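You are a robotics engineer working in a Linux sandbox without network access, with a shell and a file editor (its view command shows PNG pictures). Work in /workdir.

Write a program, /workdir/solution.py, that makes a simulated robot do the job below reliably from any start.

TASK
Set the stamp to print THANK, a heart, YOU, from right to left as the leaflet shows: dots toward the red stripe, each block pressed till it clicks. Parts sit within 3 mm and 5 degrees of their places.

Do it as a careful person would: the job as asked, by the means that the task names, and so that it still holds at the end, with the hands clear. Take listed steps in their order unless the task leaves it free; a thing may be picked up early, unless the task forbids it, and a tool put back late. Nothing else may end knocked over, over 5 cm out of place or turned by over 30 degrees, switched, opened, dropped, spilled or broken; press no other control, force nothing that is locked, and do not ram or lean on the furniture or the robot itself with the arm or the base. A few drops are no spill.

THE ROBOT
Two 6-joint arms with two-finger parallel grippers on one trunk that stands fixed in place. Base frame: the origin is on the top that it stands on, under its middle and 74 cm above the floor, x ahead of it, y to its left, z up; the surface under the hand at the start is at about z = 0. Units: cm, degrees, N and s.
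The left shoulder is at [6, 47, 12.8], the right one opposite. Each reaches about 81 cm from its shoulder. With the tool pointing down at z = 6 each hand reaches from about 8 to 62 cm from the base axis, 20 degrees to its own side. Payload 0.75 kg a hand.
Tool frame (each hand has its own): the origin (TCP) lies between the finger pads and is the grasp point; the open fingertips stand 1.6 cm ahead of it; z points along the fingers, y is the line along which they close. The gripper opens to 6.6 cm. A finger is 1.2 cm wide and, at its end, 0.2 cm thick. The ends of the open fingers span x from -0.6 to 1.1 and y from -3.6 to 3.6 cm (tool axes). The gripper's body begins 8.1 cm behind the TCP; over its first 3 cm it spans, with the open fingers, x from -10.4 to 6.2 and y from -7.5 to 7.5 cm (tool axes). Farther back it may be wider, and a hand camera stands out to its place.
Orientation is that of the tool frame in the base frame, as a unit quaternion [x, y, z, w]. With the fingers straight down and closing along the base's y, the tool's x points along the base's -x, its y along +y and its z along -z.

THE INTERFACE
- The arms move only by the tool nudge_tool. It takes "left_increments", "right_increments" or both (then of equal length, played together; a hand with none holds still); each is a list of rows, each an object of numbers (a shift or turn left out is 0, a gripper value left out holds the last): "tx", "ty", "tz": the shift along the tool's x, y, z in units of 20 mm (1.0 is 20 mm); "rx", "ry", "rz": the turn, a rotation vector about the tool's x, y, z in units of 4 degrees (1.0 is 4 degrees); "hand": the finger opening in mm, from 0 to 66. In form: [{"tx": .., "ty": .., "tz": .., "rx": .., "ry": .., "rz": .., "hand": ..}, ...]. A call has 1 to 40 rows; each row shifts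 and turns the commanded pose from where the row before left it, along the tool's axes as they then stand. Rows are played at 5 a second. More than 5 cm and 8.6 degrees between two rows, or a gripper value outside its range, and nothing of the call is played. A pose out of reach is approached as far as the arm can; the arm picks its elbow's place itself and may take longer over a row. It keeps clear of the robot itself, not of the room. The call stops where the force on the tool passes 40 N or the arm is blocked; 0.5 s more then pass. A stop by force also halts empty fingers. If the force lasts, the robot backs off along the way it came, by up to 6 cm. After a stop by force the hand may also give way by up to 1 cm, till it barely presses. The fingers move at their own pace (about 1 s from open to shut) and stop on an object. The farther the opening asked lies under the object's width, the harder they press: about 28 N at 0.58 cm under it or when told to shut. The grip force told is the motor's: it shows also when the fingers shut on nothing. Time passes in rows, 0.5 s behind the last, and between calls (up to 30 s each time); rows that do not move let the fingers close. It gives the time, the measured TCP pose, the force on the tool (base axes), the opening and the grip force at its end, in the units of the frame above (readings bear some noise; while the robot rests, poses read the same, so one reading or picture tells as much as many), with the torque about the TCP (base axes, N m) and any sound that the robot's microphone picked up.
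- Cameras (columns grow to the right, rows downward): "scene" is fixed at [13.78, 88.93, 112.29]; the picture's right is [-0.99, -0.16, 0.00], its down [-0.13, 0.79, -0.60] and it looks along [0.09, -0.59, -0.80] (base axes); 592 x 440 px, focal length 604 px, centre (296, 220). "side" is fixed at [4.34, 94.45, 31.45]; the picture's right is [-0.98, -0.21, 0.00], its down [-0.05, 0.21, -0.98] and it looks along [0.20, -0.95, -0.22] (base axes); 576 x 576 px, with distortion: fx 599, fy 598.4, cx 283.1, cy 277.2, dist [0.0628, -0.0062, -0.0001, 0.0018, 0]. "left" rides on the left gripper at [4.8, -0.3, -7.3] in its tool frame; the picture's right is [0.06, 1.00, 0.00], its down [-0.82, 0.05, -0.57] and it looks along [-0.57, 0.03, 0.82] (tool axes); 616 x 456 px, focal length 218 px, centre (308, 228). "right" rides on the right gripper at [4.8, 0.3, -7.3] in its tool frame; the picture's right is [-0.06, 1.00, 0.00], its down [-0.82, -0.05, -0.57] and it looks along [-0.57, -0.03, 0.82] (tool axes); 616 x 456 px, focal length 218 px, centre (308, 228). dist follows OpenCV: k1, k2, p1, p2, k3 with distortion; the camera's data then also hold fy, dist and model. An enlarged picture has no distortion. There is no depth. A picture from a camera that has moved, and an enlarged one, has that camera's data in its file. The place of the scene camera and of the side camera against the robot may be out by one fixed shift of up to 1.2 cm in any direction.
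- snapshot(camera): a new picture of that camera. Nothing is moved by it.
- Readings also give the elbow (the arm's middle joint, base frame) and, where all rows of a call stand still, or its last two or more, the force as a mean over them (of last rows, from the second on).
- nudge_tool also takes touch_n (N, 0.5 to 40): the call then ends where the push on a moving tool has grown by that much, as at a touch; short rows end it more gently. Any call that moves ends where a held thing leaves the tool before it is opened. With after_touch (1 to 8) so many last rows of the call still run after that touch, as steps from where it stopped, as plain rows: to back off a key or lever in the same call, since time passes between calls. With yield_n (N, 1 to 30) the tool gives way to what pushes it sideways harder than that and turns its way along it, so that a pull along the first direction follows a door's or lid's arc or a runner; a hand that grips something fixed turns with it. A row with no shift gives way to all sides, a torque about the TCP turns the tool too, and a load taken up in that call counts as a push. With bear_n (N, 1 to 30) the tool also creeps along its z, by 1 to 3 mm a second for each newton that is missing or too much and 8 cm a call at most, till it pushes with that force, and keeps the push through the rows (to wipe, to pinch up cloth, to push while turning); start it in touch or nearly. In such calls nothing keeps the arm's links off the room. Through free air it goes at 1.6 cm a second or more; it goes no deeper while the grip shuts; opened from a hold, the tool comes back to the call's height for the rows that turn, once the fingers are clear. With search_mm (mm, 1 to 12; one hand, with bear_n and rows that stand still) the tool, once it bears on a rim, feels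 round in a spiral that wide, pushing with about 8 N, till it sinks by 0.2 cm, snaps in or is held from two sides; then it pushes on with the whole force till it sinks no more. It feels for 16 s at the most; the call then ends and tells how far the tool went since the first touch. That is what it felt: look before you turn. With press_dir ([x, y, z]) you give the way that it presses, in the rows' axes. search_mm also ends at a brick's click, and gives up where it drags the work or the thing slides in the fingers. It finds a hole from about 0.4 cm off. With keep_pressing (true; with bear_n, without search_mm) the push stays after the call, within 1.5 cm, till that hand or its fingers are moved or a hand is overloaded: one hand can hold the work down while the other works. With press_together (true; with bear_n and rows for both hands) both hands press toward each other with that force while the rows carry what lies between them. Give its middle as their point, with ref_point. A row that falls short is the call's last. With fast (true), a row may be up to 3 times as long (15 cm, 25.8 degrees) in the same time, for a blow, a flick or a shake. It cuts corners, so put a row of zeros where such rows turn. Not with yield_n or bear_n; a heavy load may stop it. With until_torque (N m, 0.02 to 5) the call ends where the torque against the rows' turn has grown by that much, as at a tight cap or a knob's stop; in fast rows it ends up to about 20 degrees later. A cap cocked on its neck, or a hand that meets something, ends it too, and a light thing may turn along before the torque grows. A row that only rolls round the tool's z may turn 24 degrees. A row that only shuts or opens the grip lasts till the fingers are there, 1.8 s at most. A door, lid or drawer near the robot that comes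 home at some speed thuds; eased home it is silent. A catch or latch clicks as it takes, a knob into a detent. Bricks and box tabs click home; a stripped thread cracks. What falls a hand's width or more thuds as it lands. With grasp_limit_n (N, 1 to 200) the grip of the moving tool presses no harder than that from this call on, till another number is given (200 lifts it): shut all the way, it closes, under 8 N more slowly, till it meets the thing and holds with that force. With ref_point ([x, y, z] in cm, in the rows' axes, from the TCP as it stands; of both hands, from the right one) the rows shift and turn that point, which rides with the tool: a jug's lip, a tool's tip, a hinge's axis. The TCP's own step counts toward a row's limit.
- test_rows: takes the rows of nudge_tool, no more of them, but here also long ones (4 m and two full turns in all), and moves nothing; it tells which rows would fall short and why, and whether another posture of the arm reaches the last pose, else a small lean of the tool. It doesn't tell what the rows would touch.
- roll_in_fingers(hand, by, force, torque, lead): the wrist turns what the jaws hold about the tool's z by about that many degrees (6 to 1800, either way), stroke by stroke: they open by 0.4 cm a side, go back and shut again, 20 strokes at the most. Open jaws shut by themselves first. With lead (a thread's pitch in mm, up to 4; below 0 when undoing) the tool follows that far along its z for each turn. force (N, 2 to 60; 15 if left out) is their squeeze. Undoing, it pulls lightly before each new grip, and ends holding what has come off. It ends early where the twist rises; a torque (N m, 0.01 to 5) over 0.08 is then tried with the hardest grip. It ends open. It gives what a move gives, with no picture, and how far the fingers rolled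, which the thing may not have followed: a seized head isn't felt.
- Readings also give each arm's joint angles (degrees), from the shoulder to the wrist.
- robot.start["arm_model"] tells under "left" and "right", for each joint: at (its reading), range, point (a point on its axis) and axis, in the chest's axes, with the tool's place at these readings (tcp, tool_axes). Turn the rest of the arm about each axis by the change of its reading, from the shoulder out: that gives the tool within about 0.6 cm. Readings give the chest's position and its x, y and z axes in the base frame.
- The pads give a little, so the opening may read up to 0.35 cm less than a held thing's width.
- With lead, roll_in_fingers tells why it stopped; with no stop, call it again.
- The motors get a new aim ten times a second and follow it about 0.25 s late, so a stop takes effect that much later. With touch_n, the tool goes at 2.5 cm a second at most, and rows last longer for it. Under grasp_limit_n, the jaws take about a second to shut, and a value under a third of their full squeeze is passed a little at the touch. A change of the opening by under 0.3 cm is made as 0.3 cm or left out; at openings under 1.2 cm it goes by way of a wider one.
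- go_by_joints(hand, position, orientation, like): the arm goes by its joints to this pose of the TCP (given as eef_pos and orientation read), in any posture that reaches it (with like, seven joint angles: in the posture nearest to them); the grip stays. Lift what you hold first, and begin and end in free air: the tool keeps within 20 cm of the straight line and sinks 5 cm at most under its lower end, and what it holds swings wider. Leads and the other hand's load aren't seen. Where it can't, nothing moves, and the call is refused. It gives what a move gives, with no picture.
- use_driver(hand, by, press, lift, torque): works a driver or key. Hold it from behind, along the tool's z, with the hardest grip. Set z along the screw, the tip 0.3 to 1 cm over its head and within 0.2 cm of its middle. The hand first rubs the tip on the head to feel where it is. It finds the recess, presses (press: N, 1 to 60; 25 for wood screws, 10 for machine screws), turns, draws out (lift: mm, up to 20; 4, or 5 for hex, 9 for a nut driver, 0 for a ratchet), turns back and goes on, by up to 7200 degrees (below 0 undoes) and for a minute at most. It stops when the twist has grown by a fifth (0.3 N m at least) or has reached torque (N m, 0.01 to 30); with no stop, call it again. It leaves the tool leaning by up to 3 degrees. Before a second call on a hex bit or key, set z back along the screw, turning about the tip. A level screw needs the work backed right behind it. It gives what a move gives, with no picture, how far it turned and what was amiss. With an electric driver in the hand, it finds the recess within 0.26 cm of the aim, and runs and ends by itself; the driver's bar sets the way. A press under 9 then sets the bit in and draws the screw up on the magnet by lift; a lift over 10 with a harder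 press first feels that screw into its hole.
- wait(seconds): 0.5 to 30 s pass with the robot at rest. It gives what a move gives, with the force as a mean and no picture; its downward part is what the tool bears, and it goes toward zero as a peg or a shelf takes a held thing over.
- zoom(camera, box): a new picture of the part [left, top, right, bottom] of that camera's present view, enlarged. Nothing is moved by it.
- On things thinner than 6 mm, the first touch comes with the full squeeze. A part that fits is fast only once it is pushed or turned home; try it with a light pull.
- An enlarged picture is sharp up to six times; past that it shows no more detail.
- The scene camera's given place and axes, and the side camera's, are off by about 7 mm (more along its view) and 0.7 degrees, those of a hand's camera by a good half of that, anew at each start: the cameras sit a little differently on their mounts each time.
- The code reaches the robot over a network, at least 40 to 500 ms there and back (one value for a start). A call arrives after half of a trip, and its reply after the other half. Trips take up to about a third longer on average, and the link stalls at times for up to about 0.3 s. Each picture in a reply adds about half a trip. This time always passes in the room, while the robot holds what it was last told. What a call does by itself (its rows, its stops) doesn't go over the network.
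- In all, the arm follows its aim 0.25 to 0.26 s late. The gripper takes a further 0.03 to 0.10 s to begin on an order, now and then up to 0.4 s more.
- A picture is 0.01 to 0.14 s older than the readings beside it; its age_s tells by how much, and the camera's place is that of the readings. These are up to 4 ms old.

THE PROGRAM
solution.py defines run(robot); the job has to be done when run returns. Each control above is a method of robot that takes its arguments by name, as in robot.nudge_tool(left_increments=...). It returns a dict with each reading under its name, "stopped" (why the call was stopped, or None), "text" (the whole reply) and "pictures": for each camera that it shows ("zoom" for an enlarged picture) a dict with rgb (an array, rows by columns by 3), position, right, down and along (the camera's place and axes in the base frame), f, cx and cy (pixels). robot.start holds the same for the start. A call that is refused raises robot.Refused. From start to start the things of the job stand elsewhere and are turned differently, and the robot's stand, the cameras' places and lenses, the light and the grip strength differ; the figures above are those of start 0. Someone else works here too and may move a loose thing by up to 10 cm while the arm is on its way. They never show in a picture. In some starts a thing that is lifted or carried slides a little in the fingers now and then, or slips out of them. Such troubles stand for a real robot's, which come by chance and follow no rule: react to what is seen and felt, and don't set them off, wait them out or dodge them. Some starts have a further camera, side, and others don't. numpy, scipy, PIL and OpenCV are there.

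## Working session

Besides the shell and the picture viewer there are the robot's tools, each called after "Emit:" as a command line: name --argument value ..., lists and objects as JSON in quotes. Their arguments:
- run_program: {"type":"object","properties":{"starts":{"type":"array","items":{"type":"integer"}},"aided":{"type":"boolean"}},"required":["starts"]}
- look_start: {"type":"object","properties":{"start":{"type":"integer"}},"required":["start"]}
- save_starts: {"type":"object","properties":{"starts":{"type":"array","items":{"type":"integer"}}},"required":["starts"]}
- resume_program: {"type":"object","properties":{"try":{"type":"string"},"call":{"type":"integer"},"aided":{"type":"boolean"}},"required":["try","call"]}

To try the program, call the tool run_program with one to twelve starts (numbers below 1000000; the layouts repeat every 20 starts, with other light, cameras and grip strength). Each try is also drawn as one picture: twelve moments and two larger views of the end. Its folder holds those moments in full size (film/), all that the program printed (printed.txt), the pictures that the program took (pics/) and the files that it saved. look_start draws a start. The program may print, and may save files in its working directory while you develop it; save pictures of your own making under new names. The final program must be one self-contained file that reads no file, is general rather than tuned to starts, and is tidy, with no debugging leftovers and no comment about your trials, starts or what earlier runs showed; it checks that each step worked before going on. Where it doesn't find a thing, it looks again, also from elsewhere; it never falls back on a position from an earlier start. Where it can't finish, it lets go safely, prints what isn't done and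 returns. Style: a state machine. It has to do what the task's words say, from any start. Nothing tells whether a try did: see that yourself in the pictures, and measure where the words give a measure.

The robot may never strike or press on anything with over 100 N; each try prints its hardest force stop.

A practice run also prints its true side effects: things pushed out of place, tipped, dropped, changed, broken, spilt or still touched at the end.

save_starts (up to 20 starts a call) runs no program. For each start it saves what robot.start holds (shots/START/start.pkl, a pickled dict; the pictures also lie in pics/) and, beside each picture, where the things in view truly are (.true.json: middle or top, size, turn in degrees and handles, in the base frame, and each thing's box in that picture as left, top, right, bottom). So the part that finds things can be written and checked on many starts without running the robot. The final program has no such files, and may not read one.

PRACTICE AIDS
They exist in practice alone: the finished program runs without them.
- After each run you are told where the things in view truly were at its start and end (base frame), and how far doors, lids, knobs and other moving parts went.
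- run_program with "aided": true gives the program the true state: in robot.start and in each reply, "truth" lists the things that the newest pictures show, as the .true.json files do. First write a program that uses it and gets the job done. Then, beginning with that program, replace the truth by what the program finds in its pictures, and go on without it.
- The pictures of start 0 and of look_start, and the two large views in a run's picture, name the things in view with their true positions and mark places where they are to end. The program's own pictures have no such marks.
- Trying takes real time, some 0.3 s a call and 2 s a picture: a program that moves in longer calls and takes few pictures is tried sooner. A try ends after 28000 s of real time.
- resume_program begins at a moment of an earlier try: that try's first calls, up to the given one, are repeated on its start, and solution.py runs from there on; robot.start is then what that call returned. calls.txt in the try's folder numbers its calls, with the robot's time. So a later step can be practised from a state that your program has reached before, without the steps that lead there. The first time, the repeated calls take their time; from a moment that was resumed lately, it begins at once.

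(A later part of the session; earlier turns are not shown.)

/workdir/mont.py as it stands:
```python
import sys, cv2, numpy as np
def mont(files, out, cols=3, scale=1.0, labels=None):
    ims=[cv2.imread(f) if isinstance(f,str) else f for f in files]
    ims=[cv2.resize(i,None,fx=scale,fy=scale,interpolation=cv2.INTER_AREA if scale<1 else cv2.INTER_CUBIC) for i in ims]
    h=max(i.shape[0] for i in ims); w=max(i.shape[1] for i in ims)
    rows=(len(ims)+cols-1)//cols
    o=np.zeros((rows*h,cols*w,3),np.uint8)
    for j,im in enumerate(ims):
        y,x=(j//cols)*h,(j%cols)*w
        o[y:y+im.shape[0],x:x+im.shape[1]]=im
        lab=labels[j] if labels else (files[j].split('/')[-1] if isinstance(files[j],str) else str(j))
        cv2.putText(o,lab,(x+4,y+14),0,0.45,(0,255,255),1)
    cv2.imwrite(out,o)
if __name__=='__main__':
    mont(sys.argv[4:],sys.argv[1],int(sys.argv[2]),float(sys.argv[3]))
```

```bash
cd /workdir && cat src/30_arm.py
```

```text
# ---------------------------------------------------------------- the arms' geometry

SHOULDERS = {"left": np.array([6.0, 47.0, 12.8]), "right": np.array([6.0, -47.0, 12.8])}
UPPER_ARM, FOREARM, HAND, ELBOW_BEND = 30.59, 30.0, 19.97, 11.23 * DEG
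# The joints: waist, shoulder, elbow, forearm roll, wrist pitch, tool roll.
LOWEST = np.array([-160, -95, 16, -110, 18, -168]) * DEG
HIGHEST = np.array([160, 62, 168, 110, 120, 168]) * DEG
STICTION = np.array([0.2, 0.55, 0.35, 0.1, 0.12, 0.3]) * DEG  # how far each trails its aim
WIDE_OPEN = 6.6


def elbow_and_wrist(side, joints):
    out = heading(joints[0])
    upper, fore = joints[1] + ELBOW_BEND, joints[1] + joints[2]
    elbow = SHOULDERS[side] + UPPER_ARM * (np.sin(upper) * out + np.cos(upper) * Z)
    return elbow, elbow + FOREARM * (np.sin(fore) * out + np.cos(fore) * Z)


def forearm_axes(waist, slope):
    return turn(waist * Z) @ turn(-slope * Y)


def tool_pose(side, joints):
    axes = forearm_axes(joints[0], np.pi / 2 - joints[1] - joints[2])
    z, y, x = (axes @ turn(joints[3] * X) @ turn(joints[4] * Y) @ turn(joints[5] * X)).T
    return pose(np.column_stack([-x, y, z]), elbow_and_wrist(side, joints)[1] + HAND * z)


def joints_for(side, tool):
    """The elbow-up posture for a tool pose; beyond the reach, the stretched arm."""
    wrist = tool[:3, 3] - HAND * tool[:3, 2] - SHOULDERS[side]
    waist, rise = bearing_of(wrist), np.arctan2(wrist[2], norm(wrist[:2]))
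    span = np.clip(norm(wrist), 1, UPPER_ARM + FOREARM - 1e-6)
    upper = rise + np.arccos((UPPER_ARM ** 2 + span ** 2 - FOREARM ** 2) / (2 * UPPER_ARM * span))
    fore = rise - np.arccos((FOREARM ** 2 + span ** 2 - UPPER_ARM ** 2) / (2 * FOREARM * span))
    _, y, z = tool[:3, :3].T @ forearm_axes(waist, fore)
    twist, pitch = np.arctan2(z[1], -z[2]), np.arccos(np.clip(z[0], -1, 1))
    y = y @ turn(twist * X) @ turn(pitch * Y)
    shoulder = np.pi / 2 - upper - ELBOW_BEND
    return np.array([waist, shoulder, np.pi / 2 - shoulder - fore, twist, pitch, np.arctan2(y[2], y[1])])


def joint_room(joints):
    """How far the tightest joint is from the end of its useful range."""
    return min((joints - LOWEST).min(), (HIGHEST - joints).min())


def pointing_down(at, yaw, lean=(0, 0, 0)):
    """A tool pose with the camera's side toward yaw, leaned by the rotation vector."""
    return pose(turn(lean) @ np.column_stack([heading(yaw), heading(yaw - np.pi / 2), -Z]), at)


GRIPPER_BALLS = np.array(
    [(x, y, z, 1.5) for x, y, z in product((-1.2, 1.2), np.linspace(-6, 6, 7), (-7.5, -10))]
    + [(x, y, z, 1.7) for (x, z), y in product(((-8.8, -11.1), (-6.5, -11.5), (-4, -11.5)), (-0.9, 0.9))]
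    + [(5.3, 0, -7.9, 1.1), (3.5, 0, -8.3, 0.7), (0, 0, -14, 3.3), (0, 0, -17, 3.3), (0, 0, -20, 3.3)])


def hand_balls(width):
    """Balls (x, y, z, radius) in the tool's axes that stand for the hand at this opening."""
    balls = []
    for side, back in product((-1, 1), (0, 0.7, 1.4, 2.2, 3.2, 4.4, 5.8, 7)):
        low, high = min(-0.6, -0.3 - 0.38 * min(back, 6)), 0.9 + 0.25 * back + 0.3 * (back > 4)
        xs = np.linspace(low, high, 5 if back > 2 else 3)
        ys = (width / 2 + 0.05 * back, width / 2 + 0.2 + 0.43 * back)
        balls += [(x, side * y, 1.6 - back, 0.06 * back) for x, y in product(xs, ys)]
    return np.vstack([balls, GRIPPER_BALLS])


def block_balls(frame):
    corners = carry(frame, np.array(list(product((-1, 0, 1), repeat=3))) * BLOCK)
    return np.column_stack([corners, np.zeros(len(corners))])


def drum_distance(points, middle, radius, height):
    beyond = np.column_stack([norm(points[:, :2] - middle[:2]) - radius, points[:, 2] - height])
    return norm(np.maximum(beyond, 0)) + np.minimum(beyond.max(1), 0)


def base_distance(points, shoulder):
    """How far the points are from an arm's base: its eight-sided plate, its tower and its tail."""
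    foot = shift(*shoulder[:2])
    plate = [box_distance(points, foot @ pose(turn(yaw * Z)), (10.3, 10.3, 1.1)) for yaw in (0, np.pi / 4)]
    tail = [box_distance(points, foot @ shift(x=-10), half) for half in ((10, 6.2, 1.1), (10, 4.2, 6.5))]
    tower = [drum_distance(points, shoulder, 6.6, 9), drum_distance(points, shoulder, 5.5, 17)]
    return np.min([np.maximum(*plate)] + tail + tower, axis=0)


class Obstacles:
    """The table, the robot's fixed parts, the given boxes, and what lies beyond the board."""

    def __init__(self, boxes=(), board=None):
        self.boxes = list(boxes)
        self.board = board

    def floor(self, points):
        if self.board is None:
            return points[:, 2] - BOARD_TOP
        frame, half = self.board
        return np.minimum(points[:, 2], box_distance(points, frame, half + 0.8 * (X + Y)))

    def things(self, points):
        distances = [box_distance(points, *box) for box in self.boxes]
        distances += [drum_distance(points, np.zeros(2), 5.1, 5), rod_distance(points, 6 * Z, 8 * Z, 4.4),
                      rod_distance(points, 9 * Z, (-22, 0, 55), 2.6)]
        distances += [base_distance(points, shoulder) for shoulder in SHOULDERS.values()]
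        if self.board is not None:
            local = carry(inverse(self.board[0]), points)
            distances.append(0.94 * (self.board[1][1] + 1.5 + 0.36 * local[:, 2] - local[:, 1]))  # the leaflet
        return np.min(distances, axis=0)

    def side_room(self, side, points):
        """How far the points are from where a wall may stand beside the table."""
        outward = np.sign(SHOULDERS[side][1])
        limit = abs(SHOULDERS[side][1]) + 11
        if self.board is not None:
            limit = max(limit, outward * self.board[0][1, 3] + self.board[1][0] + 28)
        return limit - outward * points[..., 1]

    def room(self, side, tool, balls, joints=None):
        """How clear the hand is of the floor, and how clear hand and arm are of all else."""
        elbow, wrist = elbow_and_wrist(side, joints_for(side, tool) if joints is None else joints)
        points, radii = carry(tool, balls[:, :3]), balls[:, 3]
        own_arm = np.minimum(rod_distance(points, SHOULDERS[side], elbow, 3.5),
                             np.where(radii < 3, rod_distance(points, elbow, wrist, 2.8), np.inf))
        things = self.things(np.vstack([points, np.linspace(elbow, wrist, 7)]))
        hand = np.minimum(np.minimum(things[:-7], own_arm), self.side_room(side, points)) - radii
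        arm = min(things[-7:].min() - 3.5, self.side_room(side, elbow) - 5.5)
        return (self.floor(points) - radii).min(), min(hand.min(), arm)


def sweep(side, start, goal, pace, spin=7 * DEG):
    """Tool poses from start to goal: round the shoulder, with the wrist's joints turning evenly."""
    ends = [joints_for(side, tool) for tool in (start, goal)]
    a, b = (tool[:3, 3] - SHOULDERS[side] for tool in (start, goal))
    bearing = bearing_of(a)
    swing = wrap(bearing_of(b) - bearing)
    length = max(norm(b - a), abs(swing) * max(norm(a[:2]), norm(b[:2])))
    change = ends[1] - ends[0]
    angle = abs(change[0] - change[5]) + abs(change[3]) + abs(change[1] + change[2] + change[4])
    count = int(max(length / pace, angle / spin)) + 1
    poses = []
    for share in np.arange(1, count + 1) / count:
        radius = norm(a[:2]) + share * (norm(b[:2]) - norm(a[:2]))
        at = SHOULDERS[side] + radius * heading(bearing + share * swing) + (a[2] + share * (b[2] - a[2])) * Z
        poses.append(pose(tool_pose(side, ends[0] + share * change)[:3, :3], at))
    return poses[:-1] + [goal]


def raised(side, tool, lift, slant):
    """The tool pose lifted, and brought nearer to an easy reach by up to slant times the lift."""
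    out = (tool[:3, 3] - SHOULDERS[side]) * (X + Y)
    return shift(*lift * Z + np.clip(35 - norm(out), -slant * lift, slant * lift) * unit(out)) @ tool


def straight(start, goal, pace, spin=6 * DEG):
    """Tool poses on the straight line from start to goal."""
    twist, step = turn_of(goal @ inverse(start)), goal[:3, 3] - start[:3, 3]
    count = int(max(norm(step) / pace, norm(twist) / spin) - 1e-6) + 1
    return [pose(turn(share * twist) @ start[:3, :3], start[:3, 3] + share * step)
            for share in np.arange(1, count + 1) / count]


# ---------------------------------------------------------------- driving an arm

class Setback(Exception):
    """A step went wrong; the job recovers and tries anew."""


class HolderLost(Setback):
    """The holder isn't where it was."""


class BadHold(Setback):
    """The block doesn't show between the fingers as it should."""


def fell_short(reply):
    return "hand out of reach" in reply["text"]


class Arm:
    """One arm. Poses given to it and told by it are true ones: its calibration is applied here."""

    def __init__(self, robot, side):
        self.robot, self.side = robot, side
        self.offsets = np.zeros(6)
        self.lag = np.zeros(6)  # aim minus reading, the stiction aside
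        self.ways = np.zeros(6)  # the way in which each joint moved last
        self.held = None  # the pose of a held block in the tool's axes
        self.barred = []  # tool poses that the arm found no way to
        self.clicked = False
        self.brown = 1.7
        self.take_readings(robot.start)
        self.aim = self.reading
        picture = robot.snapshot(camera=side)["pictures"][side]
        self.nominal_mount = self.mount = inverse(self.reading) @ camera_pose(picture)
        self.lens = View(picture, self.mount)
        self.mount_doubt = 1.0

    def take_readings(self, reply):
        axes = Rotation.from_quat(reply[self.side + "_orientation"]).as_matrix()
        self.reading = pose(axes, reply[self.side + "_eef_pos"])
        self.width = reply[self.side + "_gripper_width"]
        self.force = np.array(reply[self.side + "_contact_force"])
        self.listen(reply)

    def listen(self, reply):
        self.clicked |= any(sound in str(reply.get("heard")) for sound in ("snap", "click"))

    @property
    def motors(self):
        return joints_for(self.side, self.reading)

    @property
    def joints(self):
        return self.motors + self.offsets

    @property
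    def tool(self):
        return tool_pose(self.side, self.joints)

    def balls(self, width=None):
        hand = hand_balls(self.width if width is None else width)
        return hand if self.held is None else np.vstack([hand, block_balls(self.held)])

    def reaches(self, tool, margin=0.0):
        return joint_room(joints_for(self.side, tool) - self.offsets) > margin

    def rows_to(self, aims):
        """The rows that lead the aim through these poses, and the pose after each row."""
        rows, poses = [], [self.aim]
        for aim in aims:
            for target in straight(poses[-1], aim, 4.5, 8.2 * DEG):
                step = inverse(poses[-1]) @ target
                values = np.r_[step[:3, 3] / 2, turn_of(step) / (4 * DEG)]
                rows.append(dict(zip(("tx", "ty", "tz", "rx", "ry", "rz"), values.tolist())))
                poses.append(target)
        return rows, poses[1:]

    def play(self, aims, width=None):
        """Leads the aim through these poses, as the readings count them. Returns the last reply.

        Where the arm is stopped or falls short, the robot takes its aim back to about where the tool is.
        """
        rows, poses = self.rows_to(aims)
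        if width is not None:
            rows[0]["hand"] = 10 * width
        for first in range(0, len(rows), 40):
            reply = self.robot.nudge_tool(**{self.side + "_increments": rows[first:first + 40]})
            self.take_readings(reply)
            if reply["stopped"] or fell_short(reply):
                self.aim = self.reading if reply["stopped"] else tool_pose(self.side, self.motors + self.lag)
                self.ways = np.zeros(6)
                break
            self.aim = poses[first:first + 40][-1]
        return reply

    def aims_for(self, tools):
        """Aims that lead each joint by its lag and stiction, and the ways in which the joints end."""
        aims, last, ways = [], self.motors, self.ways
        for tool in tools:
            motors = joints_for(self.side, tool) - self.offsets
            moved = np.abs(motors - last) > 0.03 * DEG
            ways, last = np.where(moved, np.sign(motors - last), ways), np.where(moved, motors, last)
            aims.append(tool_pose(self.side, motors + self.lag + ways * STICTION))
        return aims, ways

    def follow(self, tools, width=None, learn=1.0):
        """Moves through these tool poses, and learns by this share how far the joints lag behind their aim.

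        Tells whether they were all within reach.
        """
        aims, self.ways = self.aims_for(tools)
        reply = self.play(aims + aims[-1:], width)
        if reply["stopped"]:
            raise Setback(f"the {self.side} arm was stopped: {reply['stopped']}")
        self.lag = self.lag + learn * (joints_for(self.side, self.aim) - self.motors - self.ways * STICTION - self.lag)
        return not fell_short(reply)

    def relax(self):
        """Takes the push off whatever the hand bears on, without moving it."""
        self.ways = np.zeros(6)
        self.play([tool_pose(self.side, self.motors + self.lag)])

    def rise(self, height):
        tools = [tool for tool in straight(self.tool, shift(z=height) @ self.tool, 0.7) if self.reaches(tool, -5 * DEG)]
        if tools:
            self.follow(tools)

    def creep(self, goal, pace):
        """Goes to the goal in short steps, each corrected by the one before, or till it touches something.

        Tells how far from the goal it has ended.
        """
        for tool in straight(self.tool, goal, pace) + [goal]:
            if not self.follow([tool], learn=0.5):
                break
            dbg('      creep', 10 * (inverse(tool) @ self.tool)[:3, 3], self.force)
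            if self.force[2] > 11 or norm(self.force) > 30:
                self.relax()
                break
            if gap(self.tool, goal)[0] < 0.15:
                break
        return gap(self.tool, goal)[0]

    def route(self, goal, obstacles, width=None):
        """Tool poses that lead to the goal clear of the obstacles, or None."""
        start, balls = self.tool, self.balls(max(self.width, width or 0))
        ends = [min(obstacles.room(self.side, tool, balls)) for tool in (start, goal)]
        rises = [(lift, 0) for lift in (0, 3, 6, 10, 15)] + list(product((3, 6, 10), (1, 2.5)))
        for (lift, slant), upright in product(rises, (False, True)):
            stops = [raised(self.side, tool, lift, slant) for tool in (start, goal)]
            if upright:
                middle = (joints_for(self.side, stops[0]) + joints_for(self.side, stops[1])) / 2
                radius = np.clip(norm((stops[0] + stops[1])[:2, 3] / 2 - SHOULDERS[self.side][:2]), 28, 42)
                at = SHOULDERS[self.side] * (1, 1, 0) + radius * heading(middle[0]) + max(start[2, 3], goal[2, 3]) * Z
                stops.insert(1, pointing_down(at + lift * Z, middle[0] - middle[5] + np.pi))
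            tools = straight(start, stops[0], 2.0) if lift else []
            for a, b in zip(stops, stops[1:]):
                tools += sweep(self.side, a, b, 2.5)
            tools += straight(stops[-1], goal, 1.5) if lift else []
            if self.passes(tools, obstacles, balls, (start, goal), ends):
                return tools
        return None

    def passes(self, tools, obstacles, balls, ends, end_rooms):
        last = self.joints
        slack = min(0, joint_room(self.motors)) - 3 * DEG
        for tool in tools:
            joints = joints_for(self.side, tool)
            if joint_room(joints - self.offsets) < slack or np.abs(joints - last).max() > 30 * DEG:
                return False
            needed = min(2.2, *(room - 0.15 + 0.15 * gap(tool, end)[0] for end, room in zip(ends, end_rooms)))
            if min(obstacles.room(self.side, tool, balls, joints)) < needed:
                return False
            last = joints
        return True

    def allows(self, tools):
        """Whether the robot finds these tool poses within reach and clear of itself."""
        aims = self.aims_for(tools)[0]
        rows = self.rows_to(aims[:-1:1 + len(aims) // 22] + aims[-1:])[0]
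        if len(rows) > 40:
            rows = self.rows_to(aims[:-1:4] + aims[-1:])[0][:40]
        return "fall short" not in self.robot.test_rows(**{self.side + "_increments": rows})["text"]

    def travel(self, goal, obstacles, width=None, onward=()):
        """Goes to the goal if there is a clear way to it and on through the onward poses; tells whether it did."""
        tools = self.route(goal, obstacles, width)
        if tools is not None:
            tools[-1:] = straight(([self.tool] + tools)[-2], goal, 1.0, 3 * DEG)
            if self.allows(tools + list(onward)) and self.follow(tools, width):
                return True
        self.barred += list(onward)
        return False

    def grip(self, width):
        self.play([self.aim], width)

    def look(self, at=None, span=None):
        """A picture of the hand's camera; with a point, enlarged to about this span (cm) round it."""
        if at is None:
            reply = self.robot.snapshot(camera=self.side)
        else:
            self.lens.pose = self.tool @ self.mount
            depth = max((at - self.lens.eye) @ self.lens.pose[:3, 2], 1)
            half = self.lens.size / 2 * np.clip(span * self.lens.f / depth / self.lens.size[1], 1 / 6, 1)
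            middle = np.clip(self.lens.project(at) + 0.5, half, self.lens.size - half)
            reply = self.robot.zoom(camera=self.side, box=np.r_[middle - half, middle + half].tolist())
        picture = reply["pictures"][self.side if at is None else "zoom"]
        self.listen(reply)
        self.reading = camera_pose(picture) @ inverse(self.nominal_mount)
        view = View(picture, self.tool @ self.mount, self.brown)
        if self.mount_doubt:
            cover_fingers(view, self.tool, self.width, self.mount_doubt)
        if self.held is not None and at is None:
            view.cover(carry(self.tool @ self.held, CORNERS * (BLOCK + 0.3)))
        return view

    def calibrate_mount(self):
        """Finds where the camera sits on the hand from the open fingers; tells whether it did."""
        self.mount, self.mount_doubt = self.nominal_mount, 0.0
        for span, reaches in ((None, (30, 20, 12, 6, 3)), (8, (8, 5, 3, 2))):
            view = self.look(span and carry(self.tool, (-0.45, 0, 0.7)), span)
            outline = finger_outline(self.width)
            fit = fit_edges(view, self.tool, outline, reaches, 0.08, trust=(0.3 * DEG, 0.3 * DEG, 1.0))
            self.mount = inverse(fit.pose) @ view.pose
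        found = fit.share > 0.7 and gap(self.mount, self.nominal_mount)[0] < 2
        self.mount, self.mount_doubt = (self.mount, 0.06) if found else (self.nominal_mount, 1.0)
        return found


# Each view: the camera's distance, the hand's yaw, which way it leans and how far, and how far it stays short.
CALIBRATION_VIEWS = ((18, 40, 0, 0, -2), (24, 90, 0, 0, 4), (20, 130, 90, 30, 0), (17, 180, 0, 20, 3),
                     (30, 180, 0, 20, 0), (20, 230, -90, 30, 0), (17, 270, 0, 0, 3), (24, 320, 0, 0, -2))


def calibration_poses(arm, holder, obstacles):
    """Tool poses that show the holder to an arm's camera with its joints in many postures."""
    toward = holder[:3, 3] - SHOULDERS[arm.side]
    bearing = bearing_of(toward)
    for distance, yaw, lean_way, lean, short in CALIBRATION_VIEWS:
        tool = pointing_down(0, bearing + yaw * DEG, turn((bearing + lean_way * DEG) * Z) @ (-lean * DEG * Y))
        for shorter in (0, 3, 6):
            eye = holder[:3, 3] - (short + shorter) * heading(bearing) - distance * tool[:3, :3] @ (-0.27, 0, 0.96)
            tool[:3, 3] = eye - tool[:3, :3] @ arm.mount[:3, 3]
            if arm.reaches(tool) and min(obstacles.room(arm.side, tool, arm.balls())) > 3:
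                yield tool
                break


Sighting = namedtuple("Sighting", "arm motors in_camera root")


def sighting(arm, view, fit):
    """A fit of the holder, kept in the camera's axes with the square root of its weight."""
    axes = np.kron(np.eye(2), view.pose[:3, :3])
    spread = np.linalg.inv(axes.T @ fit.weight @ axes + 1e-3 * np.eye(6))
    spread += np.diag(np.repeat([0.25 * DEG, 0.06], 3) ** 2)
    return Sighting(arm, arm.motors, inverse(view.pose) @ fit.pose, np.linalg.cholesky(np.linalg.inv(spread)).T)


def calibrate_joints(arms, sightings, holder):
    """Sets the joint offsets with which all sightings agree on a level holder, and returns that."""
    expected = np.array([1.5, 1.5, 1.5, 4, 2, 3]) * DEG

    def placed(values):
        return pose(turn(values[2] * Z), (values[0], values[1], HOLDER_TOP))

    def errors(values):
        offsets = dict(zip(arms, values[3:].reshape(-1, 6)))
        rows = [own / expected for own in offsets.values()]
        for arm, motors, seen, root in sightings:
            predicted = inverse(tool_pose(arm.side, motors + offsets[arm]) @ arm.mount) @ placed(values)
            rows.append(root @ np.r_[turn_of(predicted @ inverse(seen)), predicted[:3, 3] - seen[:3, 3]])
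        return np.concatenate(rows)

    first = np.r_[holder[:2, 3], bearing_of(holder[:3, 0]), np.ravel([arm.offsets for arm in arms])]
    values = least_squares(errors, first, loss="soft_l1", f_scale=2, x_scale="jac").x
    for arm, offsets in zip(arms, values[3:].reshape(-1, 6)):
        arm.offsets = offsets
    return placed(values)
```

Emit:
resume_program --try "023_start104" --call 965

```text
start 104: the program ran to its end; ended at 2009 s after 310 calls; force stops 0; side effects: none; picture: runs/027_start104/film.png
truly, at the start (base frame, cm): letter a block middle [29.9, 31.0, 1.7], turned -163.0 degrees; heart type block middle [24.6, 15.6, 1.7], turned -111.0 degrees; letter k block middle [15.5, 32.8, 1.7], turned 94.0 degrees; letter n block middle [15.0, 15.3, 2.3], turned -90.0 degrees; letter h block middle [22.5, -19.3, 2.3], turned -90.0 degrees; letter o block middle [22.5, -24.5, 2.3], turned -90.0 degrees; letter t block middle [27.3, -27.0, 1.7], turned 92.0 degrees; letter u block middle [7.9, -13.0, 0.9], turned 137.0 degrees; letter y block middle [8.4, -31.5, 0.9], turned -107.0 degrees; blue project board middle [26.5, -2.0, 0.4], turned -90.0 degrees; stamp leaflet middle [57.8, 2.8, 13.3], turned -89.0 degrees; letter e block middle [22.5, 20.5, 2.3], turned -90.0 degrees; letter v block middle [15.0, -24.5, 2.3], turned -90.0 degrees; brown type holder middle [18.0, -2.0, 1.9], turned -90.0 degrees; letter l block middle [15.0, 20.5, 2.3], turned -90.0 degrees
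truly, at the end (base frame, cm): letter a block middle [17.8, -6.2, 3.5], turned -90.0 degrees; heart type block middle [17.9, 0.4, 3.5], turned -90.0 degrees; letter k block middle [17.9, -1.8, 3.5], turned -90.0 degrees; letter n block middle [17.9, -4.0, 3.5], turned -90.0 degrees; letter h block middle [17.8, -8.4, 3.5], turned -90.0 degrees; letter o block middle [17.9, 4.8, 3.5], turned -91.0 degrees; letter t block middle [17.8, -10.6, 3.5], turned -90.0 degrees; letter u block middle [17.9, 7.0, 3.5], turned -90.0 degrees; letter y block middle [17.9, 2.6, 3.5], turned -90.0 degrees; letter v block middle [15.0, -24.5, 2.3], turned -90.0 degrees; letter e block middle [22.5, 20.5, 2.3], turned -90.0 degrees; letter l block middle [15.0, 20.5, 2.3], turned -90.0 degrees
real 326 cpu 24 views 71 All nine blocks are set and have clicked.
```

```bash
cd /workdir && sed -n 225,300p runs/023_start101/calls.txt | awk '{printf "%s %s %s | ", $1,$2,$4} END{print ""}'; ls runs/023_start101; cat runs/023_start101/printed.txt | tail; ls runs/023_start101/film; cat build.py
```

```text
225 410.2 test_rows | 226 414.1 nudge_tool | 227 414.2 zoom | 228 415.6 test_rows | 229 418.6 nudge_tool | 230 418.7 zoom | 231 420.0 test_rows | 232 423.2 nudge_tool | 233 423.4 zoom | 234 424.6 test_rows | 235 426.8 nudge_tool | 236 426.9 zoom | 237 428.2 test_rows | 238 430.6 nudge_tool | 239 430.8 zoom | 240 432.0 test_rows | 241 439.2 nudge_tool | 242 439.3 zoom | 243 440.0 test_rows | 244 448.5 nudge_tool | 245 448.6 zoom | 246 449.3 test_rows | 247 452.1 nudge_tool | 248 452.3 zoom | 249 453.6 test_rows | 250 455.8 nudge_tool | 251 456.0 zoom | 252 456.6 test_rows | 253 460.2 nudge_tool | 254 460.3 zoom | 255 461.0 test_rows | 256 463.2 nudge_tool | 257 463.4 zoom | 258 464.5 test_rows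 | 259 472.4 nudge_tool | 260 472.6 test_rows | 261 479.4 nudge_tool | 262 479.5 zoom | 263 480.7 test_rows | 264 489.4 nudge_tool | 265 491.4 nudge_tool | 266 491.5 zoom | 267 492.8 test_rows | 268 501.4 nudge_tool | 269 503.6 nudge_tool | 270 503.9 zoom | 271 505.5 test_rows | 272 512.1 nudge_tool | 273 512.2 zoom | 274 513.4 test_rows | 275 515.0 nudge_tool | 276 515.2 zoom | 277 516.3 test_rows | 278 522.8 nudge_tool | 279 523.0 zoom | 280 524.1 test_rows | 281 525.5 nudge_tool | 282 525.6 zoom | 283 526.8 test_rows | 284 533.2 nudge_tool | 285 533.4 zoom | 286 534.6 test_rows | 287 538.2 nudge_tool | 288 538.4 zoom | 289 539.4 test_rows | 290 546.1 nudge_tool | 291 546.2 zoom | 292 547.8 test_rows | 293 556.4 nudge_tool | 294 558.0 nudge_tool | 295 558.2 zoom | 296 558.8 snapshot | 297 560.3 nudge_tool | 298 560.4 zoom | 299 561.6 nudge_tool | 300 562.6 nudge_tool | 
calls.txt
film
film.png
pics
printed.txt
solution.py
Not done: not set: K, heart, Y, O, U (no way to take the block was found)
00_0s.png
01_49s.png
02_105s.png
03_195s.png
04_317s.png
05_512s.png
06_778s.png
07_965s.png
08_1190s.png
09_1467s.png
10_1827s.png
11_2201s.png
"""python3 build.py [final] [x.py ...] [run:state]"""
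import sys,glob,re,pickle,base64
src=''.join(open(f).read() for f in sorted(glob.glob('/workdir/src/[0-9]*.py')))
args=sys.argv[1:]
if 'final' in args:
    src=''.join(l for l in src.splitlines(True) if not l.lstrip().startswith('dbg('))
else:
    for a in args:
        if a.endswith('.py'): src+='\n'+open(a).read()
        else:
            run,k=a.split(':'); call,name,blob=pickle.load(open(f'/workdir/runs/{run}/log.pkl','rb'))['states'][int(k)]
            src+=f'\nRESUME=({name!r},{base64.b64encode(blob)!r})\n'; print('resume',run,'call',call,name)
    src+=open('/workdir/src/dev.py').read()
compile(src,'solution.py','exec'); open('/workdir/solution.py','w').write(src); print(len(src.splitlines()),'lines')
```

View /workdir/runs/023_start101/film.png

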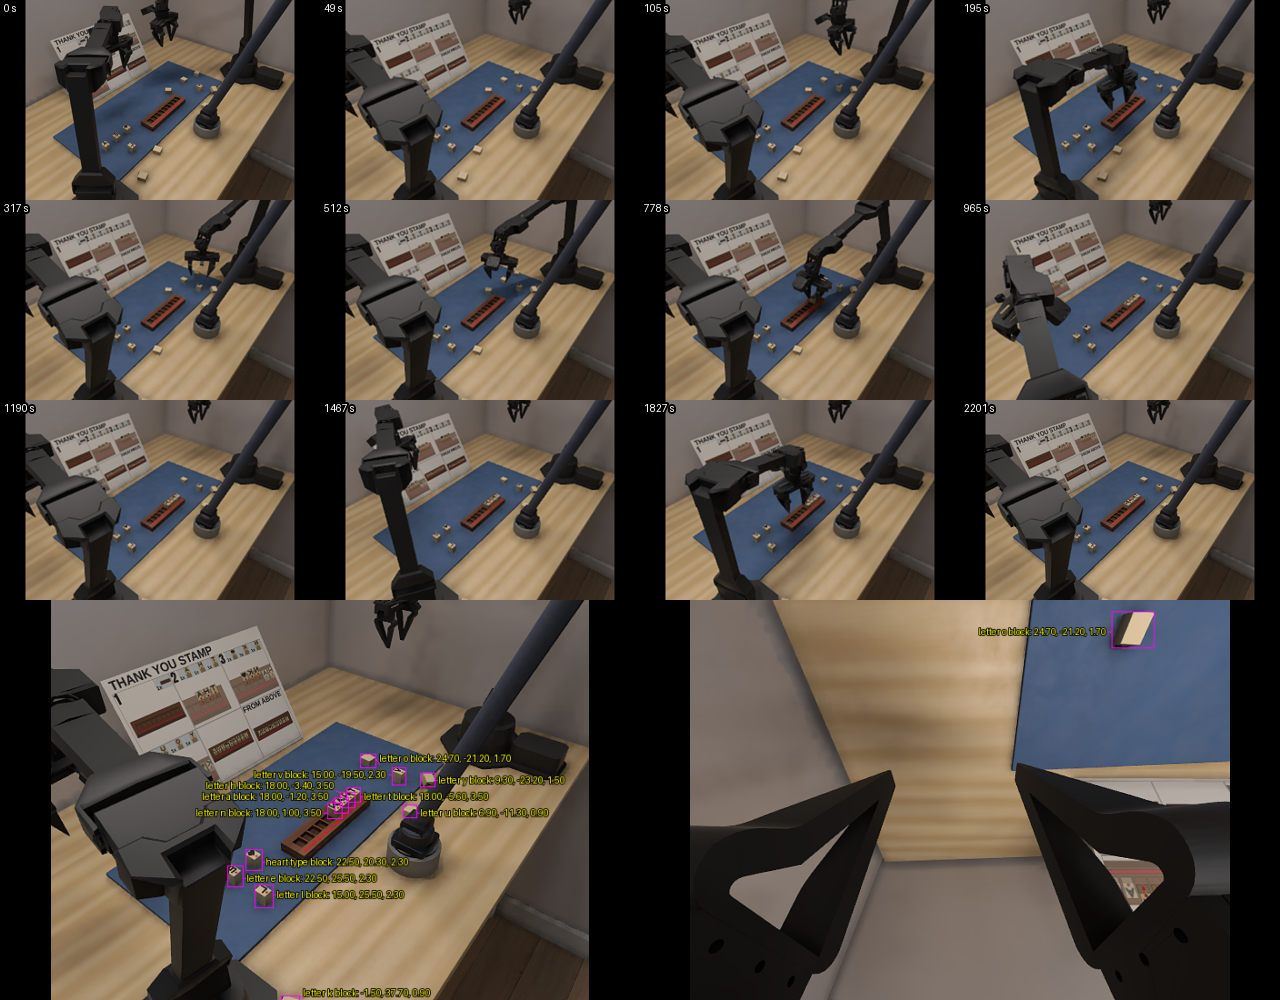

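```bash
cd /workdir && python3 build.py
```

```text
2060 lines
```

Emit:
resume_program --try "023_start101" --call 259

```text
start 101: the program ran to its end; ended at 2121 s after 988 calls; force stops 0; side effects: none; picture: runs/028_start101/film.png
truly, at the start (base frame, cm): letter a block middle [22.5, 30.7, 2.3], turned -90.0 degrees; heart type block middle [22.5, 20.3, 2.3], turned -90.0 degrees; letter k block middle [5.1, 31.3, 0.9], turned -156.0 degrees; letter n block middle [8.0, 20.1, 0.9], turned -158.0 degrees; letter h block middle [25.3, -9.6, 1.7], turned 43.0 degrees; letter o block middle [24.7, -21.2, 1.7], turned -179.0 degrees; letter t block middle [22.8, -30.2, 1.7], turned 115.0 degrees; letter u block middle [6.9, -11.3, 0.9], turned -175.0 degrees; letter y block middle [9.4, -23.2, 1.5], turned -180.0 degrees; blue project board middle [26.5, 3.0, 0.4], turned -90.0 degrees; letter e block middle [22.5, 25.5, 2.3], turned -90.0 degrees; letter v block middle [15.0, -19.5, 2.3], turned -90.0 degrees; brown type holder middle [18.0, 3.0, 1.9], turned -90.0 degrees; letter l block middle [15.0, 25.5, 2.3], turned -90.0 degrees; stamp leaflet middle [55.8, -1.0, 13.3], turned -93.0 degrees
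truly, at the end (base frame, cm): letter a block middle [18.1, -1.3, 3.5], turned -90.0 degrees; heart type block middle [22.5, 20.3, 2.3], turned -90.0 degrees; letter k block middle [-1.5, 37.7, 0.9], turned -165.0 degrees; letter n block middle [18.1, 0.9, 3.5], turned -90.0 degrees; letter h block middle [18.1, -3.5, 3.5], turned -90.0 degrees; letter o block middle [24.7, -21.2, 1.7], turned -179.0 degrees; letter t block middle [18.1, -5.7, 3.5], turned -90.0 degrees; letter u block middle [6.9, -11.3, 0.9], turned -175.0 degrees; letter y block middle [9.3, -23.2, 1.5], turned -180.0 degrees; letter e block middle [22.5, 25.5, 2.3], turned -90.0 degrees; letter l block middle [15.0, 25.5, 2.3], turned -90.0 degrees; letter v block middle [15.0, -19.5, 2.3], turned -90.0 degrees
real 1750 cpu 375 views 275 Not done: not set: K, heart, Y, O, U (no way to take the block was found)
```

```bash
cd /workdir && grep -n "SET \|SETBACK\|pick\|no way\| < \|view .* K " runs/028_start101/dev.txt | cut -c1-260 | sed -n 1,90p
```

```text
67:[189 800s] == 38 pick
68:[189 800s] pick T right lean 45 2.4 4.4 1.56 goal [ 34.49 -29.83   2.2 ]
90:[216 833s] == 43 pick
91:[216 833s] pick T right lean 0 2.4 4.4 1.75 goal None
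129:[256 884s]   < nudge_tool None ['heard: snap']
132:[260 890s] SET T
133:[260 890s] == 52 pick
134:[260 890s] pick H right lean 0 2.4 4.4 0.9 goal [ 32.67 -11.81   1.7 ]
158:[289 924s] == 57 pick
159:[289 924s] pick H right lean 38 2.4 4.4 1.57 goal [ 34.63 -15.83   2.2 ]
181:[316 962s] == 62 pick
182:[316 962s] pick H right lean 0 2.4 4.4 1.75 goal None
243:[378 1030s]   < nudge_tool None ['heard: snap']
246:[382 1036s] SET H
247:[382 1036s] == 74 pick
248:[382 1036s] pick A left lean 0 2.4 4.4 1.09 goal None
287:[425 1087s]   < nudge_tool None ['heard: snap']
290:[429 1093s] SET A
291:[429 1093s] == 83 pick
292:[429 1093s] pick None left lean 38 2.4 4.4 1.93 goal [32.99 20.19  2.2 ]
315:[458 1134s] == 88 pick
316:[458 1134s] pick N left lean 0 2.4 4.4 0.85 goal None
354:[499 1187s]   < nudge_tool None ['heard: snap']
357:[503 1193s] SET N
358:[503 1193s] == 97 pick
359:[503 1193s] pick None left lean 30 2.4 4.4 2.3 goal [33.11 32.19  1.7 ]
360:[504 1193s]   < test_rows None ["left hand would fall short: row 26, 27, 28, 29 (row 26: the arm would meet the robot's body; short by 2.2 cm and 0.0 degrees; no clear posture reaches the last pose from here)"]
361:[504 1193s]    no way
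362:[504 1193s] == 99 pick
363:[504 1193s] pick None left lean 15 2.4 4.4 2.49 goal [33.13 34.18  1.7 ]
364:[505 1193s]   < test_rows None ["left hand would fall short: row 22, 23, 24, 25 (row 22: the arm would meet the robot's body; short by 1.9 cm and 1.0 degrees; no clear posture reaches the last pose from here)"]
365:[505 1193s]    no way
366:[505 1193s] == 101 pick
367:[505 1193s] pick None left lean 45 2.4 4.4 2.58 goal [33.13 34.18  1.7 ]
368:[506 1193s]   < test_rows None ["left hand would fall short: row 28, 29, 30, 31 (row 28: the arm would meet the robot's body; short by 1.5 cm and 0.0 degrees; no clear posture reaches the last pose from here)"]
369:[506 1193s]    no way
370:[506 1193s] SETBACK plan no way to take the block was found
376:[516 1211s] == 108 pick
377:[516 1211s] pick None left lean 30 2.4 4.4 2.39 goal [33.13 34.18  1.7 ]
378:[517 1211s]   < test_rows None ["left hand would fall short: row 7, 8, 9, 10, 11, 12, 13, 14 (row 7: the arm would meet the robot's body; short by 0.7 cm and 2.0 degrees; no clear posture reaches the last pose from here)"]
379:[517 1211s]    no way
380:[517 1211s] == 110 pick
381:[517 1211s] pick None left lean 15 2.4 3.6 2.81 goal [33.09 30.19  1.7 ]
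382:[518 1211s]   < test_rows None ["left hand would fall short: row 7, 8, 9, 10, 11, 12, 13 (row 7: the arm would meet the robot's body; short by 1.7 cm and 3.0 degrees; no clear posture reaches the last pose from here)"]
383:[518 1211s]    no way
384:[518 1211s] == 112 pick
385:[518 1211s] pick None left lean 52 2.4 4.4 2.9 goal [31.11 32.2   1.7 ]
386:[519 1211s]   < test_rows None ["left hand would fall short: row 16, 17, 18 (row 16: the arm would meet the robot's body; short by 0.5 cm and 3.0 degrees; no clear posture reaches the last pose from here)"]
387:[519 1211s]    no way
388:[519 1211s] SETBACK plan no way to take the block was found
413:[599 1368s] == 130 pick
414:[599 1368s] pick None left lean 30 2.4 3.1 3.41 goal [35.15 36.16  1.7 ]
415:[600 1368s]   < test_rows None ["left hand would fall short: row 22, 23 (row 22: the arm would meet the robot's body; short by 1.5 cm and 3.0 degrees; no clear posture reaches the last pose from here)"]
416:[600 1368s]    no way
417:[600 1368s] == 132 pick
418:[600 1368s] pick None left lean 45 2.4 3.6 2.99 goal [33.15 36.18  1.7 ]
419:[601 1368s]   < test_rows None ["left hand would fall short: row 22, 23 (row 22: the arm would meet the robot's body; short by 1.5 cm and 4.0 degrees; no clear posture reaches the last pose from here)"]
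420:[601 1368s]    no way
421:[601 1368s] == 134 pick
422:[601 1368s] pick None left lean 15 2.4 4.4 2.46 goal [33.09 30.19  1.7 ]
423:[602 1368s]   < test_rows None ["left hand would fall short: row 20, 21, 22 (row 20: the arm would meet the robot's body; short by 1.6 cm and 2.0 degrees; no clear posture reaches the last pose from here)"]
424:[602 1368s]    no way
425:[602 1368s] SETBACK plan no way to take the block was found
450:[682 1524s] == 152 pick
451:[682 1524s] pick None left lean 30 2.4 4.4 2.37 goal [33.13 34.18  1.7 ]
452:[683 1524s]   < test_rows None ["left hand would fall short: row 21, 22 (row 21: the arm would meet the robot's body; short by 1.4 cm and 3.0 degrees; no clear posture reaches the last pose from here)"]
453:[683 1524s]    no way
454:[683 1524s] == 154 pick
455:[683 1524s] pick None left lean 45 2.4 4.4 2.48 goal [33.11 32.19  1.7 ]
456:[684 1524s]   < test_rows None ["left hand would fall short: row 22, 23 (row 22: the arm would meet the robot's body; short by 1.4 cm and 4.0 degrees; no clear posture reaches the last pose from here)"]
457:[684 1524s]    no way
458:[684 1524s] == 156 pick
459:[684 1524s] pick None left lean 15 2.4 4.4 2.21 goal [33.15 36.18  1.7 ]
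460:[685 1524s]   < test_rows None ["left hand would fall short: row 19, 20, 21, 22 (row 19: the arm would meet the robot's body; short by 0.9 cm and 1.0 degrees; no clear posture reaches the last pose from here)"]
461:[685 1524s]    no way
462:[685 1524s] SETBACK plan no way to take the block was found
498:[781 1726s] == 180 pick
499:[781 1726s] pick None left lean 30 2.4 3.6 2.77 goal [35.15 36.16  1.7 ]
500:[782 1726s]   < test_rows None ["left hand would fall short: row 35, 36 (row 35: the arm would meet the robot's body; short by 0.7 cm and 4.0 degrees; no clear posture reaches the last pose from here)"]
501:[782 1726s]    no way
502:[782 1726s] == 182 pick
503:[782 1726s] pick None left lean 45 2.4 4.4 2.49 goal [35.15 36.16  1.7 ]
504:[783 1726s]   < test_rows None ["left hand would fall short: row 36, 37 (row 36: the arm would meet the robot's body; short by 0.7 cm and 4.0 degrees; no clear posture reaches the last pose from here)"]
505:[783 1726s]    no way
506:[783 1726s] == 184 pick
507:[783 1726s] pick None left lean 15 2.4 4.4 2.19 goal [31.11 32.2   1.7 ]
508:[784 1726s]   < test_rows None ["left hand would fall short: row 31, 32, 33, 34, 35 (row 31: the arm would meet the robot's body; short by 1.0 cm and 6.0 degrees; no clear posture reaches the last pose from here)"]
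509:[784 1726s]    no way
510:[784 1726s] SETBACK plan no way to take the block was found
556:[894 1934s] == 220 pick
```

```bash
cd /workdir && cat src/40_plan.py; cat devlib.py; cat t46.py
```

```text
# ---------------------------------------------------------------- planning how to move a block

GRIP_X = 0.2  # where a block's middle is held, across the fingers
GRIP_DEPTHS = (1.4, 1.85, 2.2)  # how far ahead of the TCP it is held: firmly, clear of a pocket's rim, by its top
APPROACH, LIFT = 4.0, 3.5
LEVEL_LEANS, TURNING_LEANS = (0, 15, -15, 30, -30), (45, -45, 38, -38, 52, -52)  # degrees
UPRIGHT, LYING = (np.eye(3),), (turn(np.pi / 2 * Y), turn(-np.pi / 2 * Y))
ANY_STANCE = UPRIGHT + LYING + (turn(np.pi / 2 * X), turn(-np.pi / 2 * X), turn(np.pi * Y))

# held is the block's pose in the tool's axes, span its size between the fingers.
Grasp = namedtuple("Grasp", "arm held span opening cost")


def stands(frame):
    return frame[2, 2] > 0.85


def ease(arm, tool):
    """A cost that grows where the arm is stretched, folded or near a joint's end; infinite beyond."""
    joints = joints_for(arm.side, tool) - arm.offsets
    room = joint_room(joints) / DEG
    return np.inf if room < 1 else 2 * np.exp(-room / 12) + 0.3 * abs(joints[3])


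def clearance_cost(arm, tools, balls, obstacles):
    """A cost for having the hand at all these poses; infinite where it can't be."""
    cost = max(ease(arm, tool) for tool in tools)
    gaps = (gap(tools[0], barred) for barred in arm.barred)
    if cost == np.inf or any(distance < 2 and angle < 10 * DEG for distance, angle in gaps):
        return np.inf
    floor, things = np.min([obstacles.room(arm.side, tool, balls) for tool in tools], axis=0)
    return np.inf if floor < -0.1 or things < 0.3 else cost + 2 * np.exp(-things / 0.7) + np.exp(-(floor + 0.1) / 0.3)


def in_and_out(tool):
    """A pose at which a block is taken or left, with the poses behind and above it."""
    return tool, tool @ shift(z=-APPROACH), shift(z=LIFT) @ tool


def grasps(arm, frame, obstacles, leans, depth, closings=(1, 0, 2)):
    """The ways to take a block: closing along one of its axes, with the tool leaned about that."""
    found = []
    for closing, side, lean in product(closings, (1, -1), leans):
        axis = side * frame[:3, closing]
        ahead = turn(lean * DEG * axis) @ unit(axis * axis[2] - Z)
        if abs(axis[2]) > 0.6 or FINGERTIP - depth + np.abs(ahead @ frame[:3, :3]) @ BLOCK < 0.5:
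            continue
        relief = RELIEF if closing == 2 else 0
        middle, span = frame[:3, 3] + relief / 2 * frame[:3, 2], 2 * BLOCK[closing] + relief
        tool = pose(np.column_stack([np.cross(axis, ahead), axis, ahead]), middle) @ shift(-GRIP_X, 0, -depth)
        tools = in_and_out(tool)
        cost, opening = min((clearance_cost(arm, tools, hand_balls(span + spare), obstacles) + 1 / spare, span + spare)
                            for spare in (2.0, 1.2, 0.7) if spare > 1 or abs(lean) <= 30)
        if cost < np.inf:
            found.append(Grasp(arm, inverse(tool) @ frame, span, opening, cost + (closing == 2)))
    return found


def free_spots(board, obstacles):
    """Points on the board with room round them, and how much."""
    frame, half = board
    spots = carry(frame, [(x, y, half[2]) for x, y in product(np.arange(2.5 - half[0], half[0] - 2.4, 2.0),
                                                              np.arange(2.5 - half[1], half[1] - 2.4, 2.0))])
    room = obstacles.things(spots + 1.5 * Z)
    return spots[room > 2.6], room[room > 2.6]


def resting_places(grasp, stances, spots, obstacles):
    """Poses in which the hand can put the block down, spot by spot, as (cost, pose)."""
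    balls, to_tool = hand_balls(grasp.span + 1.4), inverse(grasp.held)
    turned = [pose(turn(yaw * Z) @ stance, half_height(stance) * Z) for stance in stances
              for yaw in np.arange(0, 360, 15) * DEG if (stance @ to_tool[:3, 2])[2] < -np.cos(56 * DEG)]
    for spot in spots if turned else ():
        frames = sorted((shift(*spot) @ frame for frame in turned), key=lambda frame: ease(grasp.arm, frame @ to_tool))
        options = [(clearance_cost(grasp.arm, in_and_out(frame @ to_tool), balls, obstacles), frame)
                   for frame in frames[:8]]
        yield from sorted((option for option in options if option[0] < np.inf), key=lambda option: option[0])[:4]


def viewpoints(arm, target, directions, obstacles):
    """Tool poses from which the camera sees a point clearly, each from one of the given directions."""
    balls = hand_balls(WIDE_OPEN)
    for direction in directions:
        azimuth, slope = bearing_of(direction), np.arccos(direction[2])
        ray = target + np.linspace(0.5, 14, 16)[:, None] * direction
        if obstacles.things(ray).min() < 0.3 or obstacles.floor(ray).min() < 0.3:
            continue
        for distance, lean in product((19, 25, 32, 40), (0, 15 * DEG, -15 * DEG)):
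            tool = pointing_down(0, azimuth) @ pose(turn(-lean * Y))
            tool[:3, 3] = target + distance * direction - tool[:3, :3] @ arm.mount[:3, 3]
            in_view = 5 * DEG < slope - lean < 60 * DEG
            if in_view and arm.reaches(tool, 3 * DEG) and min(obstacles.room(arm.side, tool, balls)) > 3:
                yield direction, tool
                break


def looking_from(azimuth, elevation):
    return np.cos(elevation * DEG) * heading(azimuth) + np.sin(elevation * DEG) * Z
import pickle, glob, numpy as np, cv2, sys
sys.path.insert(0,'/workdir')
from mont import mont
for _f in sorted(glob.glob('/workdir/src/[0-9]*.py')): exec(compile(open(_f).read(),_f,'exec'))
np.set_printoptions(precision=2,suppress=True,linewidth=200)
def dbg(*a): pass
def load(run): return pickle.load(open(f'/workdir/runs/{run}/log.pkl','rb'))
def mkview(e,cover=True):
    v=View(dict(rgb=cv2.imdecode(e['png'],1),f=e['f'],cx=e['centre'][0]+.5,cy=e['centre'][1]+.5),e['pose'],e.get('brown',1.7))
    if cover and e['doubt']: cover_fingers(v,e['tool'],e['width'],e['doubt'])
    return v
def img(v,gamma=1.0,mask=False):
    im=(255*(v.rgb[:,:,::-1]/255)**gamma).astype(np.uint8).copy()
    if mask: cv2.drawContours(im,cv2.findContours(v.free,cv2.RETR_LIST,cv2.CHAIN_APPROX_SIMPLE)[0],-1,(255,0,255),1)
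    return im
def draw(im,v,T,edges,col=(0,255,0)):
    for e in edges:
        p=np.clip(v.project(carry(T,[e.a,e.b])),-3e3,3e3)*16
        cv2.line(im,tuple(p[0].astype(int).tolist()),tuple(p[1].astype(int).tolist()),col,1,cv2.LINE_AA,4)
    return im
def load005(s):
    """run 005 with the poses put right"""
    L=load(f'005_start{s}'); H,S=pickle.load(open('/workdir/cal005.pkl','rb'))[s]; M=shift(.35,0,.1)
    off={}
    for side in SHOULDERS:
        def err(p):
            rows=[p/(5*DEG)]
            for sd,m,seen,cov,mount,n in S:
                if sd!=side: continue
                pr=inverse(tool_pose(side,m+p)@M@mount)@H
                rows.append(np.linalg.cholesky(np.linalg.inv(cov+np.diag(np.repeat([.15*DEG,.05],3)**2))).T@np.r_[turn_of(pr@inverse(seen)),pr[:3,3]-seen[:3,3]])
            return np.concatenate(rows)
        off[side]=least_squares(err,np.zeros(6),loss='soft_l1').x
    for e in L['views']:
        e['tool']=tool_pose(e['side'],e['motors']+off[e['side']]); e['pose']=e['tool']@M@e['mount']
    L['holder']=H; L['board']=(H@shift(0,8.5,-2.6),np.array([36,16.5,.4]))
    return L
def drawblock(im,v,T,col=(0,255,0)): return draw(im,v,T,block_outline(carry(inverse(T),v.eye),2),col)
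def floor_of(board): return lambda p: BOARD_TOP*(np.abs(carry(inverse(board[0]),p)[...,:2])<board[1][:2]).all(-1)
def crop(im,v,c,h=140):
    p=np.clip(v.project(c).astype(int),h,v.size-h); return im[p[1]-h:p[1]+h,p[0]-h:p[0]+h]
def thaw(L,k):
    """the job as it was at state k"""
    s=pickle.loads(L['states'][k][2]); job=Job.__new__(Job); job.__dict__.update(s['d']); job.arms=[]; job.blocks=[]
    for d in s['arms']: a=Arm.__new__(Arm); a.__dict__.update(d); job.arms.append(a)
    for d in s['blocks']: b=Block(None); b.__dict__.update(d); job.blocks.append(b)
    job.arm=None if s['arm'] is None else job.arms[s['arm']]; job.block=None if s['block'] is None else job.blocks[s['block']]
    job.grasp=s['grasp'] and Grasp(job.arms[s['grasp'][0]],*s['grasp'][1:])
    return job
"""planner-only Monte Carlo: a block is shifted by 0 or 5-10 cm; is there a grasp, a way in and a way out?"""
import sys,os,glob
SRC=sys.argv[1]
import pickle, numpy as np, cv2
from devlib import *
for _f in sorted(glob.glob(SRC+'/[0-9]*.py')): exec(compile(open(_f).read(),_f,'exec'))
import devlib; devlib.Job,devlib.Arm,devlib.Block,devlib.Grasp=Job,Arm,Block,Grasp
import multiprocessing as mp, time
def octa(p):
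    return min(max(box_distance(p,shift(*s[:2])@pose(turn(y*Z)),np.array([10.2,10.2,1.])).min() for y in (0,np.pi/4)) for s in SHOULDERS.values())
def do(arg):
    run,seed=arg; L=load(run); rng=np.random.default_rng(seed); out=[]
    k=[i for i,s in enumerate(L['states']) if s[1]=='plan'][0]
    for it in range(N):
        job=thaw(L,k); job.holder_lost=False; job.chance=rng
        cand=[b for b in job.blocks if b.letter not in 'ELV'] if all(b.letter for b in job.blocks) else [b for b in job.blocks if b.letter not in ('E','L','V')]
        b=cand[rng.integers(len(cand))]
        for _ in range(99):
            f=shift(*rng.uniform(5,10)*heading(rng.uniform(0,7)))@pose(turn(rng.normal()*.3*Z)@squared(b.pose,Z)[:3,:3],b.at)
            pts=block_balls(f)[:,:3]; fl=job.floor(pts)
            f[2,3]=fl.max()+half_height(f); pts=block_balls(f)[:,:3]
            near=min(norm((f[:3,3]-s)[:2]) for s in SHOULDERS.values())
            if HARD and not (near<20 or near>52 or norm(f[:2,3])<11): continue
            if np.ptp(fl)==0 and fl.max()<1 and min(box_distance(pts,*x).min() for x in job.obstacles(b).boxes)>.3 and octa(pts)>.2 and norm(pts[:,:2]).min()>5.4 and not (abs(abs(f[1,3])-47)<8 and f[0,3]<6): break
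        else: continue
        b.pose=f; job.block=b; res='nograsp'; t0=time.time()
        for arm in job.arms: arm.barred=[]; arm.held=None; arm.offsets=arm.offsets*0
        for tries in range(25):
            try: st=job.plan()
            except Setback: break
            if job.block is not b: res='other'; break
            arm,held,span,opening,_=job.grasp; tool=f@inverse(held)
            arm.held=None; arm.width=6.6; arm.reading=pointing_down(SHOULDERS[arm.side]*(1,.9,0)+(26,0,24),np.pi)
            if arm.route(tool@shift(z=-APPROACH),job.obstacles(),6.6) is None: arm.barred.append(tool); res='noway in'; continue
            arm.held=held; arm.width=span; arm.reading=shift(z=LIFT)@tool
            goal=job.over_pocket(3.6) if job.goal is None else shift(z=LIFT)@job.goal@inverse(held)
            ok=arm.route(goal,job.obstacles(b)) is not None
            if not ok:
                ok=any(arm.route(pointing_down(SHOULDERS[arm.side]*(1,1,0)+38*heading(-np.sign(SHOULDERS[arm.side][1])*a*DEG)+8.1*Z,-np.sign(SHOULDERS[arm.side][1])*a*DEG+np.pi),job.obstacles(b)) is not None for a in (30,50))
                res='out2' if ok else 'STUCK'
            else: res='ok'
            break
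        out.append((res,run[4:],b.letter,f[:3,3].round(1),round(near,1),round(bearing_of(f[:3,2])/DEG),stands(f),tries,round(time.time()-t0,1)))
    return out
if __name__=='__main__':
    N=int(sys.argv[2]); HARD=len(sys.argv)>3
    runs=[r.split('/')[-1] for r in sorted(glob.glob('runs/018_*')+glob.glob('runs/020_*'))][:20]
    with mp.Pool(os.cpu_count()) as p: R=sum(p.map(do,[(r,i) for i,r in enumerate(runs)],1),[])
    import collections; print(collections.Counter(r[0] for r in R), 'max t',max(r[-1] for r in R))
    for r in [r for r in R if r[0] not in ('ok','out2')][:30]: print(*r)
```

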